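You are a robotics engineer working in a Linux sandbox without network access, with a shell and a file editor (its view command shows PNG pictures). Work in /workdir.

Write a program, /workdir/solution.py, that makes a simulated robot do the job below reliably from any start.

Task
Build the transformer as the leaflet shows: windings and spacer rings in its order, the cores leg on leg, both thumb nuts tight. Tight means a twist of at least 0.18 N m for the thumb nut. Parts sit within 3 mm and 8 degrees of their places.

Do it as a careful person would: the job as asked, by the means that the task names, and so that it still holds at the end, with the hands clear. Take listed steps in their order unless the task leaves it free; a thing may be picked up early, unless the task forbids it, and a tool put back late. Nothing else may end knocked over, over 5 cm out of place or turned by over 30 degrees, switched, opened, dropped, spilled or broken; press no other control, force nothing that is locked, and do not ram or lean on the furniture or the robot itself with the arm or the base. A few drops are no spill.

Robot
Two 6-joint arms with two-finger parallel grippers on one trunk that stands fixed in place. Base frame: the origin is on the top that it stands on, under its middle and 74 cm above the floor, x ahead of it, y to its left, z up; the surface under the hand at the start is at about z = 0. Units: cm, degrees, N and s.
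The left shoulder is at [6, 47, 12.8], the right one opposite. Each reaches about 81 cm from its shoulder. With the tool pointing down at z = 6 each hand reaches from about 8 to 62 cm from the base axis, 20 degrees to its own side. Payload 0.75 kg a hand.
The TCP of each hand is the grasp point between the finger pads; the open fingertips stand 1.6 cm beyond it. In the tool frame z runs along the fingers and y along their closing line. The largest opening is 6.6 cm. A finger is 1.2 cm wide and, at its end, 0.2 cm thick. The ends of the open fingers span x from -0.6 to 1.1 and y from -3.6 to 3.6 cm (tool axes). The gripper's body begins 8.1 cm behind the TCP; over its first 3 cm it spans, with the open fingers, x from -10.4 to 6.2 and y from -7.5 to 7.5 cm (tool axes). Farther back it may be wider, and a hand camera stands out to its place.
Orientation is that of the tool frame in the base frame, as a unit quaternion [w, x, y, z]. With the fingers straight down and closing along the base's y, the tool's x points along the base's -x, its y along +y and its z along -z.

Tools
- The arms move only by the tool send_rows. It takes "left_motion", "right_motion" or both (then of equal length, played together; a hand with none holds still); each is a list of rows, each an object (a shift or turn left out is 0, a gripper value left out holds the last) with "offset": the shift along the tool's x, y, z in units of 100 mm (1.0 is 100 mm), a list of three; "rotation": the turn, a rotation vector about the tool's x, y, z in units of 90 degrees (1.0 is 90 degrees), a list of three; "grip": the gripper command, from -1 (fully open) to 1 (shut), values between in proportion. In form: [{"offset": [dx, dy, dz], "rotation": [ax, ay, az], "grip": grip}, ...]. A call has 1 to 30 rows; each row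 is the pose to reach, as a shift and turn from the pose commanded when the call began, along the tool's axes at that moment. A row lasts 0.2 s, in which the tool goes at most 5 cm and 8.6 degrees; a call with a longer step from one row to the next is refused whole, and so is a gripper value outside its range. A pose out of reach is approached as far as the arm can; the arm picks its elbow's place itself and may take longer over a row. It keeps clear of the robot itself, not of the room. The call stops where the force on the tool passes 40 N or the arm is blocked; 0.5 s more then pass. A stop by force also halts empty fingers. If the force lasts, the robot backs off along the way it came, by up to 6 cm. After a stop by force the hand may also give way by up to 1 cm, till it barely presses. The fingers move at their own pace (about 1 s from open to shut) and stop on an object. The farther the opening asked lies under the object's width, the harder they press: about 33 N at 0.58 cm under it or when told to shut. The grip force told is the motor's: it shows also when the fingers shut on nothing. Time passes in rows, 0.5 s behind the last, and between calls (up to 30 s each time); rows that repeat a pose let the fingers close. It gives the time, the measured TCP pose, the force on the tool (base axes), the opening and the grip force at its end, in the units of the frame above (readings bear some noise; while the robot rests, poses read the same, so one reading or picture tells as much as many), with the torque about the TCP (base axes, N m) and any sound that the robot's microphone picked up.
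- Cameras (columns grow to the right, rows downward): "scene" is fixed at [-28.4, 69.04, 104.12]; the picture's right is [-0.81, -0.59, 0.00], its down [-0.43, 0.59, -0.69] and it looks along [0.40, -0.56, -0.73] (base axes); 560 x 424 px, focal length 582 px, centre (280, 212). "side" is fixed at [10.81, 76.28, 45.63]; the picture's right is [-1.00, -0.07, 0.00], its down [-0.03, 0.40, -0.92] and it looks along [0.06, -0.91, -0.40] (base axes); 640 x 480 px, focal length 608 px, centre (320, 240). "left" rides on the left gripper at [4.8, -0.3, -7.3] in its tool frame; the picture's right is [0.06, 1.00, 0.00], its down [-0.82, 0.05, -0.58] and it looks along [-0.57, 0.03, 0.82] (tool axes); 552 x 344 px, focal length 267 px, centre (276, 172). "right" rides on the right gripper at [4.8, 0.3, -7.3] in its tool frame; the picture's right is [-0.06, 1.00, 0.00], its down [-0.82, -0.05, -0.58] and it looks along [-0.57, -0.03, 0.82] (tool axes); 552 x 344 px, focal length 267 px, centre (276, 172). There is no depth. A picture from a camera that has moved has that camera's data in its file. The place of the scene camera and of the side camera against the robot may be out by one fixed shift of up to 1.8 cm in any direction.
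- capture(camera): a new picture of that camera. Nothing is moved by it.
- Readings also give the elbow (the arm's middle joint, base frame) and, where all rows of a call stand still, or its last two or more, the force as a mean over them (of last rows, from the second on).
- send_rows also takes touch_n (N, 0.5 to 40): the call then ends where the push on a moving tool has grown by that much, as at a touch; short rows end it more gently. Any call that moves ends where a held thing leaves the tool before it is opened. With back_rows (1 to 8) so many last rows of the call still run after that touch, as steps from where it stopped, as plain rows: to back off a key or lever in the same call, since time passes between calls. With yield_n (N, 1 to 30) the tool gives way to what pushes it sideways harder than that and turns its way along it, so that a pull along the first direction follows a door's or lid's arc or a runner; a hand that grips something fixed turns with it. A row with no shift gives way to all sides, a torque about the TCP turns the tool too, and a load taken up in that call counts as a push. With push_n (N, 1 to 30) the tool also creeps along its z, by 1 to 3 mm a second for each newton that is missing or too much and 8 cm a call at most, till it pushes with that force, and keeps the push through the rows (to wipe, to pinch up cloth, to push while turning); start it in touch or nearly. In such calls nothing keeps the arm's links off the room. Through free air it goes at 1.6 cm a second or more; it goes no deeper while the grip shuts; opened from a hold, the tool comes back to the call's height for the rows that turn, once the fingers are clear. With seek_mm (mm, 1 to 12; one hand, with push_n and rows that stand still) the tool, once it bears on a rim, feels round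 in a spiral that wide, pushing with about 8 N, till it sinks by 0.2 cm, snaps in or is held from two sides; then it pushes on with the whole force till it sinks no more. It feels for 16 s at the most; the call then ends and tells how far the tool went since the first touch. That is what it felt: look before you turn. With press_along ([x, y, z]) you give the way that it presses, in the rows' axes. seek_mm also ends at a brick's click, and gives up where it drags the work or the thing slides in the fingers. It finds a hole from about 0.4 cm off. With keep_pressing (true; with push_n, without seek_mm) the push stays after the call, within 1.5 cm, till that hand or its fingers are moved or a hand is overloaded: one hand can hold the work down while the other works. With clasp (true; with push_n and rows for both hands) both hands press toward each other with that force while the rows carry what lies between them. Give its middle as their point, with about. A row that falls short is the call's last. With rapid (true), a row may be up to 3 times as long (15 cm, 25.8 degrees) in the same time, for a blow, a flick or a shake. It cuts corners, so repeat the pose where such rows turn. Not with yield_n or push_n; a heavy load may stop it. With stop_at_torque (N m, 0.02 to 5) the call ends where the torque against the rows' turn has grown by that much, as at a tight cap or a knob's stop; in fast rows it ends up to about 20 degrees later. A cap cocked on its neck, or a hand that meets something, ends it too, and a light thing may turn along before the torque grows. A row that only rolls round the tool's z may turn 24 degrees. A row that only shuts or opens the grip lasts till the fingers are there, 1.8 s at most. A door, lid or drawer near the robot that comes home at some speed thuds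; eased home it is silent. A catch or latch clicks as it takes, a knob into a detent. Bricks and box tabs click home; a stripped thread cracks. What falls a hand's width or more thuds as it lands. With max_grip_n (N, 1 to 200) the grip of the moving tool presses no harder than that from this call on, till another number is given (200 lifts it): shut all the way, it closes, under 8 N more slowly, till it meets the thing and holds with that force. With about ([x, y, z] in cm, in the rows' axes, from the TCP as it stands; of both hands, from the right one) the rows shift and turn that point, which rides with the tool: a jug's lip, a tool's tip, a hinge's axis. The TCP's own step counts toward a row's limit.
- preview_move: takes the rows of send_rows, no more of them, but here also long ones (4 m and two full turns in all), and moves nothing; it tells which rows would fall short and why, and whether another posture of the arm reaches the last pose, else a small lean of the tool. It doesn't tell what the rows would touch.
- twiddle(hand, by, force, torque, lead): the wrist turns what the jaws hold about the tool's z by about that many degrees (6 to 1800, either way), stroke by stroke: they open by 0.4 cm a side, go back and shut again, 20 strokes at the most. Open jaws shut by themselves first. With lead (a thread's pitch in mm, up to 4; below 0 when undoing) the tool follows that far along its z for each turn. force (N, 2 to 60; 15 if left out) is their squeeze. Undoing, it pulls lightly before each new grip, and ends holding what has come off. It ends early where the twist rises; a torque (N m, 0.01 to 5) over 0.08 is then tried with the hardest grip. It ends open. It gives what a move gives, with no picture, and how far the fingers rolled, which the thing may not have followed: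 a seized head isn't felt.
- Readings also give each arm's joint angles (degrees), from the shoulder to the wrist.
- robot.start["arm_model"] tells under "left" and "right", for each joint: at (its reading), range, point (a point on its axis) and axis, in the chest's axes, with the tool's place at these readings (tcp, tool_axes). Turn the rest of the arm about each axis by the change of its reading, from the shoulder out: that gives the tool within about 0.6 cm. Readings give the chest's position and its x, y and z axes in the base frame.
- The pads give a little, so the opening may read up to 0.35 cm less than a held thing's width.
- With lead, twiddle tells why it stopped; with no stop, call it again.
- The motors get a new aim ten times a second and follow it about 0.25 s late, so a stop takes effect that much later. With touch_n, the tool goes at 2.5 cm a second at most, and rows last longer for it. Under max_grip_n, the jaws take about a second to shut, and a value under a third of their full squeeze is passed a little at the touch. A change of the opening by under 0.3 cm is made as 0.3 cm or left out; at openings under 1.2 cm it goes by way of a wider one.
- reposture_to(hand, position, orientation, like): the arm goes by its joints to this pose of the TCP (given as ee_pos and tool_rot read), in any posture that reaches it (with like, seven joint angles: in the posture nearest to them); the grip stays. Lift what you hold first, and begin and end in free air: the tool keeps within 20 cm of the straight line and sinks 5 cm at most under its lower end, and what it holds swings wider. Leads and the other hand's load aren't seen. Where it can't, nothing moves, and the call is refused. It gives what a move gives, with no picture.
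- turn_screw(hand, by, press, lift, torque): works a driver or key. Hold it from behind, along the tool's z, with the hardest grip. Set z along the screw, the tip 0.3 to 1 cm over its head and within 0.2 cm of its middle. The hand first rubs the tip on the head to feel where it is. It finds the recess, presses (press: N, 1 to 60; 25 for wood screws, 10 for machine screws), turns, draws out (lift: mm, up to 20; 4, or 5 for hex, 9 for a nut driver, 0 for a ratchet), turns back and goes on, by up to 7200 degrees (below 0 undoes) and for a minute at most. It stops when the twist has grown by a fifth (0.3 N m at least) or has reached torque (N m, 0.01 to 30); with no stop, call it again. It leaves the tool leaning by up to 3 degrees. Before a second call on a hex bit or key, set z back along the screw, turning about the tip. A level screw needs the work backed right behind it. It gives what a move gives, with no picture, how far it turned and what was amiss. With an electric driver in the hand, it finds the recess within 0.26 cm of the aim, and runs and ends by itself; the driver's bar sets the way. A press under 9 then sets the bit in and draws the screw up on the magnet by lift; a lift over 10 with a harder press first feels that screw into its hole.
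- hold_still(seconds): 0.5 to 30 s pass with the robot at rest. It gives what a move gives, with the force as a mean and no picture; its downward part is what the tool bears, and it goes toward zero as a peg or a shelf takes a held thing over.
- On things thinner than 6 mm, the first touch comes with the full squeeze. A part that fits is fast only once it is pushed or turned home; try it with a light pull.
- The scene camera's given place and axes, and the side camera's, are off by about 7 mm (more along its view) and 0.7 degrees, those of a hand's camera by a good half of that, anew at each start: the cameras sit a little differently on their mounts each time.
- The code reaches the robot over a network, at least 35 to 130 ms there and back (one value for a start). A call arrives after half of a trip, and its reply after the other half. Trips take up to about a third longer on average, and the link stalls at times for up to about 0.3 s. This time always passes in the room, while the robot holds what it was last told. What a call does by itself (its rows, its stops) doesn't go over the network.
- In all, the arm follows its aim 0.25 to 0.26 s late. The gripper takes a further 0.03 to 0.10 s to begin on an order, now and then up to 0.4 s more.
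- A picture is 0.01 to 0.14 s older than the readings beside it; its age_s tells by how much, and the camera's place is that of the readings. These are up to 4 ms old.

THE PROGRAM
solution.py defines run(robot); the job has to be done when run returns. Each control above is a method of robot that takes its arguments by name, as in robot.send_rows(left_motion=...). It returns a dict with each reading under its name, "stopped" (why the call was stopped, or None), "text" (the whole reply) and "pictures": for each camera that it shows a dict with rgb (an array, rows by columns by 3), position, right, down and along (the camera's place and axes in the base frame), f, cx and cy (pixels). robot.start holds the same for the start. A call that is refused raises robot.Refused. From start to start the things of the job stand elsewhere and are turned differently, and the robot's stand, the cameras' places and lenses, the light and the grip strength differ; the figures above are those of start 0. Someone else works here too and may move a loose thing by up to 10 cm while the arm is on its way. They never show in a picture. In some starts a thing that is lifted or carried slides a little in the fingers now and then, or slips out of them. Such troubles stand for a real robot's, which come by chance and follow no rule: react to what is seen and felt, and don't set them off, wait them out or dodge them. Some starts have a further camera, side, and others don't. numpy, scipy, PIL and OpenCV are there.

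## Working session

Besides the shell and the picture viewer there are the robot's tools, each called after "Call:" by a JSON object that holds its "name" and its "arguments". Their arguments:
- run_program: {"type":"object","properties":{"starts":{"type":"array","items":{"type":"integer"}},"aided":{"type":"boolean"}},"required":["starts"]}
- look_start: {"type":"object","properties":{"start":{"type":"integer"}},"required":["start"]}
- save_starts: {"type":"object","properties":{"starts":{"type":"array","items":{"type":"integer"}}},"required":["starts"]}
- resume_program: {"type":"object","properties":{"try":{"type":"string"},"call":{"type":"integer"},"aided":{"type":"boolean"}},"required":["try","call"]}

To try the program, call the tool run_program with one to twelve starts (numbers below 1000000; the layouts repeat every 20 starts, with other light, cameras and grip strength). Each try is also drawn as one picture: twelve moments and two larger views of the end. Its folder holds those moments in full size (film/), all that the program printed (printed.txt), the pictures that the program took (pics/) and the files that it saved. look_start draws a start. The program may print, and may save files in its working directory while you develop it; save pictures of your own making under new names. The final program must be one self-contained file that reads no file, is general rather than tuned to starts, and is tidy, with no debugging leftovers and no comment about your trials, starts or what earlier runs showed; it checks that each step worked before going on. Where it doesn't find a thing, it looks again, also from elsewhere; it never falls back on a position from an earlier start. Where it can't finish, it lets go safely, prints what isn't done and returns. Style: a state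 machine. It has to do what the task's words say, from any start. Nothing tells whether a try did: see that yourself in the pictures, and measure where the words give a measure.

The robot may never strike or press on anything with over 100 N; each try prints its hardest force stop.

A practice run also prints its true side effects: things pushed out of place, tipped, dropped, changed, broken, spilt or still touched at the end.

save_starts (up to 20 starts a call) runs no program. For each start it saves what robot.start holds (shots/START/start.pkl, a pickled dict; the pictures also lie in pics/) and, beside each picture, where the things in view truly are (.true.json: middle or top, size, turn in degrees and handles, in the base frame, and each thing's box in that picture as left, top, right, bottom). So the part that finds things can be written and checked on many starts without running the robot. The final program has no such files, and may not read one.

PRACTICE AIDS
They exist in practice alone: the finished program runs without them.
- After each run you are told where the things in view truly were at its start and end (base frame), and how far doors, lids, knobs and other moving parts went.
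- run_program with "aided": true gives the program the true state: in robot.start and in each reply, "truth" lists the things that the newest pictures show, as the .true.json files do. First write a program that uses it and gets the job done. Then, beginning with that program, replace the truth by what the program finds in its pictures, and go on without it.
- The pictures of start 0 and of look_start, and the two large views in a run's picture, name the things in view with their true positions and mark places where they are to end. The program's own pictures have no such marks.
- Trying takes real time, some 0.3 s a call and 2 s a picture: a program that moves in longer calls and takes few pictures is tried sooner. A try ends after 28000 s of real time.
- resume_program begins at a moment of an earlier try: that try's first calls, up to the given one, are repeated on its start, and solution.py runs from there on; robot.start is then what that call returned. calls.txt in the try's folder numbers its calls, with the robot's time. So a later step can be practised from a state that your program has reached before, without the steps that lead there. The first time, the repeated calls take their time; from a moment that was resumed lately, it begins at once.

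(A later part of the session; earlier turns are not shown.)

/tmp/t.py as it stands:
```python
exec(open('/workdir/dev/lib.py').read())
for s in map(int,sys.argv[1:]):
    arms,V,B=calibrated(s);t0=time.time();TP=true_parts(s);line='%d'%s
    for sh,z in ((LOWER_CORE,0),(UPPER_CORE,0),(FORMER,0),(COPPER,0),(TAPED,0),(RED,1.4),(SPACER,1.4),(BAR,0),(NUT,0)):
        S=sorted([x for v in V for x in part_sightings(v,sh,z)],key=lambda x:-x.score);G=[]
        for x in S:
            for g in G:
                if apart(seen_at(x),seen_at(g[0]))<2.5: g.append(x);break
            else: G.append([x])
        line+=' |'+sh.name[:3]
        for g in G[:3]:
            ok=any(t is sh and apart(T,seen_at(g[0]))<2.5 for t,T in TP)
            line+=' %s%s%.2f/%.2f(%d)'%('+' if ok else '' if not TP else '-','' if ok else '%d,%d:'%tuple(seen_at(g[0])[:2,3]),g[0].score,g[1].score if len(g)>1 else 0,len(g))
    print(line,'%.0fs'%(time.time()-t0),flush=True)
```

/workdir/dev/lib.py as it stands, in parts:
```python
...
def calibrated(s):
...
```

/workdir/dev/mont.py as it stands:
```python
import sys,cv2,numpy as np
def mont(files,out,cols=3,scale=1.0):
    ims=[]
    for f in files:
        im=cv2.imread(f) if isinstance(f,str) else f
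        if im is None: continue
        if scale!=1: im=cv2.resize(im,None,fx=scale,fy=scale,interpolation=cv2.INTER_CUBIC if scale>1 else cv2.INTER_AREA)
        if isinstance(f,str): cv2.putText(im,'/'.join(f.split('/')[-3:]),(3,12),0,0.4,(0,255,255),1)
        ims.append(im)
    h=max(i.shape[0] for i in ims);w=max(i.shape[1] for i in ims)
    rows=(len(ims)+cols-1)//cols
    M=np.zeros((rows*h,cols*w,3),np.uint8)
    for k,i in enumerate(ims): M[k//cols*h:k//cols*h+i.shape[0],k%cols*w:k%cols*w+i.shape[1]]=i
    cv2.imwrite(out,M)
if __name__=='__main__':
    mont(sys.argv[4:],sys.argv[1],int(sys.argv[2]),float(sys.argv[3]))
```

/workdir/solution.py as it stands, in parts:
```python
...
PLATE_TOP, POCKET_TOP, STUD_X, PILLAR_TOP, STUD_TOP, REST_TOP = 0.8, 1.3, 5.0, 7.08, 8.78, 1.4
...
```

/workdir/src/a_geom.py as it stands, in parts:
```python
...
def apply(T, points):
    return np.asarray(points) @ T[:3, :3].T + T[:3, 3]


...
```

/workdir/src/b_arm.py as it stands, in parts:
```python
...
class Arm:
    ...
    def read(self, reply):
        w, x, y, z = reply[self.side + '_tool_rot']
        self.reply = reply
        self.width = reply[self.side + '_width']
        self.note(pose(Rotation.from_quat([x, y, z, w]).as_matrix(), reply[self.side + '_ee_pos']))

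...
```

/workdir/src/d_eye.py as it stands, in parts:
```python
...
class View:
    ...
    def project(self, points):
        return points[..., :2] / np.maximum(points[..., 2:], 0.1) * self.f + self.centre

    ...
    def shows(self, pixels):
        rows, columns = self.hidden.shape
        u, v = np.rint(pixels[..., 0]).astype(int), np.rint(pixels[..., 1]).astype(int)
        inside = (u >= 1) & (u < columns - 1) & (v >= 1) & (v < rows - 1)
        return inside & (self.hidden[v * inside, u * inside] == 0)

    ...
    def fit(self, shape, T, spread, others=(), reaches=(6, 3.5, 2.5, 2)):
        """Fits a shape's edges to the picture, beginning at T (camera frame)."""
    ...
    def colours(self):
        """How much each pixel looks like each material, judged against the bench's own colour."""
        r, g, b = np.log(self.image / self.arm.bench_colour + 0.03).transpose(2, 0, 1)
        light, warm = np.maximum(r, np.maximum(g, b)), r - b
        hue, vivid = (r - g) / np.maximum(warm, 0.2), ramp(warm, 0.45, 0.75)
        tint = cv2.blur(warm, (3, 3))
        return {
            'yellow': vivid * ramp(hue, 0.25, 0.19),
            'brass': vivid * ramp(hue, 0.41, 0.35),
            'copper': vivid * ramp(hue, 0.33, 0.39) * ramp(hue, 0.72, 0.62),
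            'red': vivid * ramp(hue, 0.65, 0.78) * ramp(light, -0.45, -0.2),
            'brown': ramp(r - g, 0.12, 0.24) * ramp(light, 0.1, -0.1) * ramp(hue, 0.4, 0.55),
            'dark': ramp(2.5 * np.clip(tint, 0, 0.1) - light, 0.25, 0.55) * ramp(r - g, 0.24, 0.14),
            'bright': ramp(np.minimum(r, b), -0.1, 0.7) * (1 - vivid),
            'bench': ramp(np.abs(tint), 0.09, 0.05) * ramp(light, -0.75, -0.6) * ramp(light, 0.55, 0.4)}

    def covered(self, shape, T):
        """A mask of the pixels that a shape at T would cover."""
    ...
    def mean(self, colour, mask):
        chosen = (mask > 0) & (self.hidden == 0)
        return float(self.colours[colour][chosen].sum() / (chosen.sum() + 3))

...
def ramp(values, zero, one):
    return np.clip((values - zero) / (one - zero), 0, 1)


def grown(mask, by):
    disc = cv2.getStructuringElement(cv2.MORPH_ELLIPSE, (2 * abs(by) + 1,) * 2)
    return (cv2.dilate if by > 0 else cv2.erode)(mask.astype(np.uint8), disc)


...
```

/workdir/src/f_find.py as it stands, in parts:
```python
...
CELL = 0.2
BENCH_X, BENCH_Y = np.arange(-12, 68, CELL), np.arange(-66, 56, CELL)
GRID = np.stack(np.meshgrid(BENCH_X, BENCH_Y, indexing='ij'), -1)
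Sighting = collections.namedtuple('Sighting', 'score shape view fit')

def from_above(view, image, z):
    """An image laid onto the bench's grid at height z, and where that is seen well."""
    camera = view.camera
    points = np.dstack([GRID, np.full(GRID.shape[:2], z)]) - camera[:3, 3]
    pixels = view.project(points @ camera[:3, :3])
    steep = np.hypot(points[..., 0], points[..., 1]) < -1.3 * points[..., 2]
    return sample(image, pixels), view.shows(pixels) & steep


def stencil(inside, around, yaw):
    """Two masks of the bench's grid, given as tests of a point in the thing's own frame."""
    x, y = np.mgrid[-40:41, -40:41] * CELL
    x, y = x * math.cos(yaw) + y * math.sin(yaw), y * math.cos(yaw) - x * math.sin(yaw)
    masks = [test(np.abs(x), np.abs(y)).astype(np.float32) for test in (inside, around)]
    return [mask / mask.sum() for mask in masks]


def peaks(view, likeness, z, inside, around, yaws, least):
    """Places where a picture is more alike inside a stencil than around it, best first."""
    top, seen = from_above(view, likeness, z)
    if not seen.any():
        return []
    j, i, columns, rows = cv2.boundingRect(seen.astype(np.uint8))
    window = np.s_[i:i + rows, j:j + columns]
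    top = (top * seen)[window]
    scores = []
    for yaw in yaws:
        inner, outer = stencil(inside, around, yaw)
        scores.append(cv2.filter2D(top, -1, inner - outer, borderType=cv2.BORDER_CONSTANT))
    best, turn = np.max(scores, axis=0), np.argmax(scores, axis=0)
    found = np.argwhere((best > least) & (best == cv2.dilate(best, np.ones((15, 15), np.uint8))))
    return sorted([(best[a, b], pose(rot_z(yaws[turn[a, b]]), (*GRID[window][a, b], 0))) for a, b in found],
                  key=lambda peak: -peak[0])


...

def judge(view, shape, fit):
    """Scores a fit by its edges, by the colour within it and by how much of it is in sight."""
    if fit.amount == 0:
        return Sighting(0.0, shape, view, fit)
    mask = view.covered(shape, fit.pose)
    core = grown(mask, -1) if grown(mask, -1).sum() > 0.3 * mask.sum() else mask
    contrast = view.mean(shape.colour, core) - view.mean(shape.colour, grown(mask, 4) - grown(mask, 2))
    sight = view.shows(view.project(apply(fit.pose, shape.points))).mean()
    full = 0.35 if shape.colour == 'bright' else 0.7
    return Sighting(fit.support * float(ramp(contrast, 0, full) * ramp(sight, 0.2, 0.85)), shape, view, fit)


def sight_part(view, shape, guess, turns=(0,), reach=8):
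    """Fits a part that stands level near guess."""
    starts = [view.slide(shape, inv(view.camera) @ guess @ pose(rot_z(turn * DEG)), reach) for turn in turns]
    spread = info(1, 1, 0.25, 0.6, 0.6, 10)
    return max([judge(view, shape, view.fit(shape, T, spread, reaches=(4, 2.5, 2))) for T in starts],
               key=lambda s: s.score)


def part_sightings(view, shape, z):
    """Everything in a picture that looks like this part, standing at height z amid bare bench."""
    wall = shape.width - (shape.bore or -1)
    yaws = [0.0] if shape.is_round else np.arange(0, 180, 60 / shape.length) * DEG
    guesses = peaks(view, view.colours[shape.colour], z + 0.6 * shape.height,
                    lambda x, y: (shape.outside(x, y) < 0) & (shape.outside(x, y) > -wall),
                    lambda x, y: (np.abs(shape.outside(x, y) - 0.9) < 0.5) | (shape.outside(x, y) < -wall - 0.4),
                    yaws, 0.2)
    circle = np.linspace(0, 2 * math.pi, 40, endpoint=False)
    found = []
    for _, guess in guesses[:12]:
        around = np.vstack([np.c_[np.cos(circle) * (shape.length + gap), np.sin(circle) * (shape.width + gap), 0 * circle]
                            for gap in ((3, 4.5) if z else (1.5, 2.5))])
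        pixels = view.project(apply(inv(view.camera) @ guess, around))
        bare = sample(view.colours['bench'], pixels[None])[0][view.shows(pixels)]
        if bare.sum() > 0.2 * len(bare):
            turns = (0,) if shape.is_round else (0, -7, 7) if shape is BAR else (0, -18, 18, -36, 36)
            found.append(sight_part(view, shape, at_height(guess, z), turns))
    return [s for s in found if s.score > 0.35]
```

View /workdir/dev/a.png

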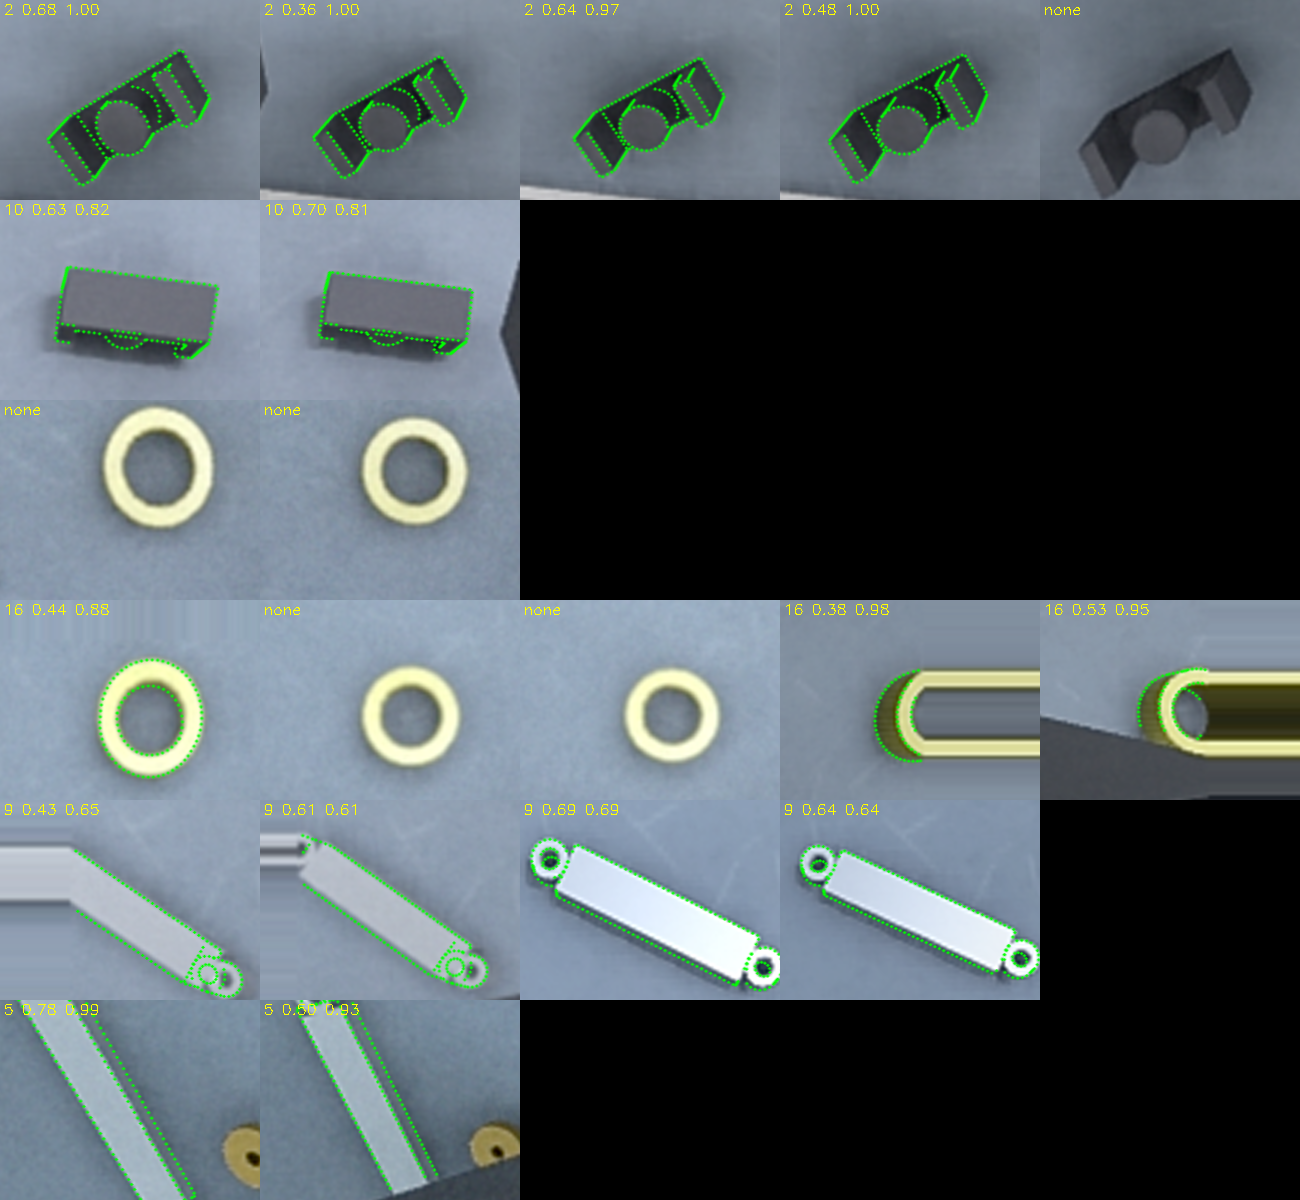

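```bash
cd /workdir; python - <<'E'
s=open('src/d_eye.py').read()
s=s.replace("ramp(warm, 0.45, 0.75)","ramp(warm, 0.33, 0.58)").replace("vivid * ramp(hue, 0.25, 0.19)","vivid * ramp(hue, 0.34, 0.26)")
open('src/d_eye.py','w').write(s)
s=open('src/f_find.py').read()
a=s.index("def from_above");b=s.index("def peaks")
s=s[:a]+'''def from_above(view, image, z):
    """An image laid onto the bench's grid at height z, and where that is seen well."""
    camera = view.camera
    lens = np.array([[view.f, 0, view.centre[0]], [0, view.f, view.centre[1]], [0, 0, 1]])
    corner = np.array([BENCH_X[0], BENCH_Y[0], z]) - camera[:3, 3]
    warp = lens @ camera[:3, :3].T @ np.c_[[0, CELL, 0], [CELL, 0, 0], corner]
    top, seen = [cv2.warpPerspective(a, warp, GRID.shape[1::-1], flags=cv2.WARP_INVERSE_MAP | cv2.INTER_LINEAR)
                 for a in (image, 1 - view.hidden)]
    steep = (BENCH_X[:, None] - camera[0, 3]) ** 2 + (BENCH_Y - camera[1, 3]) ** 2 < (1.3 * corner[2]) ** 2
    return top, (seen > 0) & steep


def stencil(inside, around, yaw):
    """A filter on the bench's grid: the mean inside a thing less the mean around it."""
    x, y = np.mgrid[-38:39, -38:39] * CELL
    x, y = np.abs(x * math.cos(yaw) + y * math.sin(yaw)), np.abs(y * math.cos(yaw) - x * math.sin(yaw))
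    inner, outer = inside(x, y), around(x, y)
    return (inner / inner.sum() - outer / outer.sum()).astype(np.float32)


'''+s[b:]
s=s.replace('''    scores = []
    for yaw in yaws:
        inner, outer = stencil(inside, around, yaw)
        scores.append(cv2.filter2D(top, -1, inner - outer, borderType=cv2.BORDER_CONSTANT))
''','''    scores = [cv2.filter2D(top, -1, stencil(inside, around, yaw), borderType=cv2.BORDER_CONSTANT) for yaw in yaws]
''')
a=s.index("def judge");b=s.index("def sight_part")
s=s[:a]+'''def judge(view, shape, fit):
    """Scores a fit by its edges, the colours within and around it, and how much of it is in sight."""
    if fit.amount == 0:
        return Sighting(0.0, shape, view, fit)
    mask = view.covered(shape, fit.pose)
    core = grown(mask, -1) if grown(mask, -1).sum() > 0.3 * mask.sum() else mask
    band = grown(mask, 5) - grown(mask, 2)
    colour = view.mean(shape.colour, core)
    if (view.camera @ fit.pose)[2, 3] > REST_TOP / 2:
        backdrop = ramp(colour - view.mean(shape.colour, band), 0, 0.3)
    else:
        backdrop = ramp(view.mean('bench', band), 0.2, 0.8)
    sight = view.shows(view.project(apply(fit.pose, shape.points))).mean()
    return Sighting(float(fit.support * ramp(colour, 0.1, 0.55) * backdrop * ramp(sight, 0.2, 0.85)), shape, view, fit)


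'''+s[b:]
s=s.replace("if bare.sum() > 0.2 * len(bare):","if bare.sum() > (0.2 if z else 0.5) * len(bare):")
open('src/f_find.py','w').write(s)
E
sed -i "s/for g in G\[:3\]:/for g in G[:3 if sh in(NUT,SPACER) else 2]:/; s/if len(g)>1 else 0,len(g))/if len(g)>1 else 0,)/; s/%.2f\/%.2f(%d)/%.2f\/%.2f/" /tmp/t.py
python /tmp/t.py 0 1 2 3 4 5 6 7 8 9 > /tmp/o1 & python /tmp/t.py 10 11 12 13 14 15 16 17 18 19 > /tmp/o2; wait; cat /tmp/o1 /tmp/o2 | sed 's/0\././g; s/1\.00/1/g'
```

```text
0 |low 15,-2:.99/.98 12,25:.66/.59 |upp 11,25:.98/.64 15,-2:.79/.60 |coi 40,4:.97/.95 |cop 33,17:.90/.82 |tap 23,20:.90/.90 |red 40,-10:.94/.87 51,-16:.42/.39 |spa 32,-10:1/1 32,-17:1/1 |cla 13,13:.97/.97 28,7:.60/.50 |thu 21,-27:1/1 19,-14:.88/.84 15s
1 |low +.99/.98 -27,17:.62/.61 |upp +1/.98 -17,-9:.93/.91 |coi +.86/.86 |cop +.95/.92 |tap +.96/.90 |red +.98/.97 -52,-23:.50/.48 |spa +1/1 +1/1 -28,43:.46/.00 |cla +1/1 -55,8:.49/.48 |thu +.98/.96 +.97/.92 14s
2 |low +1/1 -15,12:.69/.63 |upp +.88/.79 -37,6:.77/.76 |coi +.99/.95 |cop +.91/.00 |tap +.91/.88 |red +.90/.87 |spa +1/1 +1/1 |cla +.95/.89 -19,44:.42/.00 |thu +1/.99 +.99/.97 14s
3 |low +1/1 -10,3:.73/.71 |upp +.97/.96 -45,17:.83/.81 |coi +.96/.96 |cop +.92/.91 |tap +.94/.93 |red +.95/.95 -52,-27:.41/.38 |spa +1/1 +1/1 -27,44:.52/.49 |cla +1/.99 -50,7:.57/.00 |thu +1/.94 +1/.41 16s
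4 |low 36,17:.99/.99 10,31:.76/.71 |upp 10,31:.96/.92 36,17:.83/.83 |coi 29,15:.93/.89 |cop 34,30:.97/.97 |tap 15,16:.88/.87 |red 36,-1:.89/.83 |spa 29,-9:1/.89 29,-2:.98/.96 61,27:.39/.00 |cla 32,-25:.99/.97 44,19:.69/.00 |thu 24,-25:1/1 20,-6:.98/.95 15s
5 |low 16,25:.99/.97 24,9:.78/.67 |upp 24,9:1/1 16,25:.82/.79 |coi 20,-9:1/1 |cop 17,0:.94/.93 |tap 47,13:.93/.92 |red 38,-26:.96/.95 52,-27:.53/.42 |spa 31,-29:1/1 34,-35:1/.95 28,43:.52/.39 |cla 49,41:.45/.00 33,-48:.39/.00 |thu 14,-36:1/.97 35,-43:.96/.74 16s
6 |low +.99/.97 -23,18:.77/.74 |upp +.97/.97 -44,34:.74/.72 |coi +.94/.82 |cop +.92/.91 |tap +.80/.77 |red +.91/.84 -34,-11:.85/.85 |spa -25,-17:1/1 +.87/.84 -27,-9:.73/.42 |cla +.90/.71 -21,3:.50/.00 |thu -47,-17:.96/.92 +.89/.87 -29,46:.58/.48 18s
7 |low +1/.96 -17,15:.73/.72 |upp +.99/.95 -33,13:.78/.69 |coi +.91/.90 |cop +.94/.93 |tap +.89/.85 |red +.93/.90 |spa +1/1 +1/1 |cla +1/1 -25,4:.57/.57 |thu +.99/.83 +.97/.92 16s
8 |low +1/.95 -24,16:.84/.69 |upp +1/.98 -7,17:.74/.71 |coi +.96/.88 |cop +.97/.95 |tap +.93/.92 |red +.96/.95 |spa +1/.97 +1/1 |cla +.96/.80 -28,-11:.53/.52 |thu +1/1 +.97/.58 15s
9 |low +.98/.96 -31,34:.59/.53 |upp +.98/.92 -18,16:.89/.84 |coi +.91/.00 |cop +.94/.90 |tap +.79/.78 |red +.90/.83 |spa +1/.87 +1/1 |cla +.69/.64 -25,8:.53/.53 |thu +1/1 +.97/.93 15s
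10 |low +1/.98 -31,-31:.64/.57 |upp +.82/.81 -32,19:.78/.71 |coi +.87/.86 |cop +.83/.80 |tap +.89/.89 |red +.95/.94 -44,-17:.38/.00 |spa +1/1 +1/1 |cla +.97/.96 -29,-2:.42/.00 |thu +1/1 +.93/.83 15s
11 |low 9,4:.99/.98 28,33:.70/.66 |upp 28,33:.99/.98 10,2:.81/.78 |coi 38,32:.97/.96 |cop 22,2:.96/.91 21,5:.84/.83 |tap 28,21:.89/.87 |red 35,-13:.95/.94 49,2:.44/.42 |spa 29,-11:1/.94 26,-17:1/1 |cla 54,37:.60/.45 24,46:.53/.00 |thu 29,0:1/.81 36,6:1/.99 36,4:.74/.00 17s
12 |low +.99/.98 -33,25:.78/.77 |upp -16,-2:.99/.91 +.89/.88 |coi +.88/.84 |cop +.97/.97 |tap +.67/.65 |red +.84/.83 |spa +1/1 +1/1 -45,27:.48/.00 |cla -26,2:.63/.00 -21,5:.58/.51 |thu +1/1 +.96/.95 17s
13 |low 47,-12:.99/.97 28,14:.71/.68 |upp 28,14:1/.99 47,-12:.79/.75 |coi 49,20:1/1 |cop 23,24:.84/.83 |tap 21,7:.85/.85 |red 44,-19:.93/.93 56,-27:.64/.56 |spa 37,-26:1/1 37,-19:1/1 |cla 24,-26:1/1 34,1:.60/.47 |thu 45,-36:.96/.94 31,-30:.95/.92 22,6:.40/.00 16s
14 |low 14,5:.99/.98 23,24:.80/.76 |upp 23,24:.99/.99 14,5:.79/.69 |coi 9,25:.91/.84 |cop 13,-4:.94/.62 |tap 8,10:.90/.84 |red 35,-18:.91/.89 |spa 28,-26:1/1 28,-19:1/1 22,48:.36/.00 |cla 11,-14:.84/.62 26,5:.54/.47 |thu 17,-24:1/1 34,-38:.93/.77 29,35:.36/.00 15s
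15 |low +.99/.99 -56,-32:.72/.58 |upp +1/1 -58,-32:.80/.63 |coi +.97/.96 |cop +.94/.93 |tap +.88/.78 |red +.89/.89 -50,-20:.53/.44 |spa +1/1 +1/1 -26,48:.53/.40 |cla -48,47:.56/.54 -52,11:.47/.46 |thu +1/.94 +1/.99 16s
16 |low 15,-5:.99/.98 22,9:.73/.72 |upp 22,9:.99/.97 15,-6:.96/.82 |coi 23,2:.98/.94 |cop 33,6:.98/.93 |tap 13,17:.74/.73 |red 38,-18:.95/.93 |spa 34,-27:1/1 32,-20:1/1 26,48:.39/.00 |cla 19,-19:1/.99 48,47:.56/.47 |thu 9,-4:.89/.88 9,-22:.86/.84 16s
17 |low +1/.99 -25,16:.80/.76 |upp +1/.96 -59,-24:.84/.68 |coi +.85/.83 |cop +.95/.94 |tap +.85/.84 |red +.85/.83 -57,-13:.40/.00 |spa +1/.85 +1/1 -52,16:.54/.00 |cla +.65/.62 -28,42:.61/.60 |thu +.95/.79 +.75/.67 16s
18 |low 15,34:.98/.93 35,34:.79/.76 |upp 35,34:1/1 15,34:.77/.70 |coi 33,17:.95/.93 |cop 18,11:.78/.78 |tap 27,7:.84/.75 |red 39,-11:.93/.89 |spa 32,-18:1/1 31,-11:1/.99 49,26:.48/.00 |cla 24,49:.79/.68 53,29:.64/.62 |thu 20,-24:1/1 5,-7:.88/.53 15s
19 |low +.99/.97 -38,20:.71/.69 |upp +.98/.98 -45,-3:.80/.79 |coi +.86/.85 |cop +.75/.74 |tap +.87/.85 |red +.94/.94 |spa +1/1 +1/1 -32,53:.55/.00 |cla -29,43:.78/.69 +.63/.52 |thu +.96/.94 +.93/.86 16s
```

```bash
cd /workdir; cat > /tmp/t2.py <<'E'
exec(open('/workdir/dev/lib.py').read())
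ims=[]
for s in (5,12,15,19):
    arms,V,B=calibrated(s);n=0
    for v in (V[2],V[9]):
        r,g,b=np.log(v.image/v.arm.bench_colour+.03).transpose(2,0,1);t=cv2.blur(r-b,(3,3))
        row=[v.rgb[:,:,::-1],cv2.applyColorMap(np.clip(128+t*600,0,255).astype('u1'),cv2.COLORMAP_JET),cv2.cvtColor((v.colours['bench']*255*(1-v.hidden)).astype('u1'),cv2.COLOR_GRAY2BGR)]
        ims+=[x[:200].copy() for x in row]
mont(ims,'dev/a.png',3,.8)
E
python /tmp/t2.py
```

```text
(no output)
```

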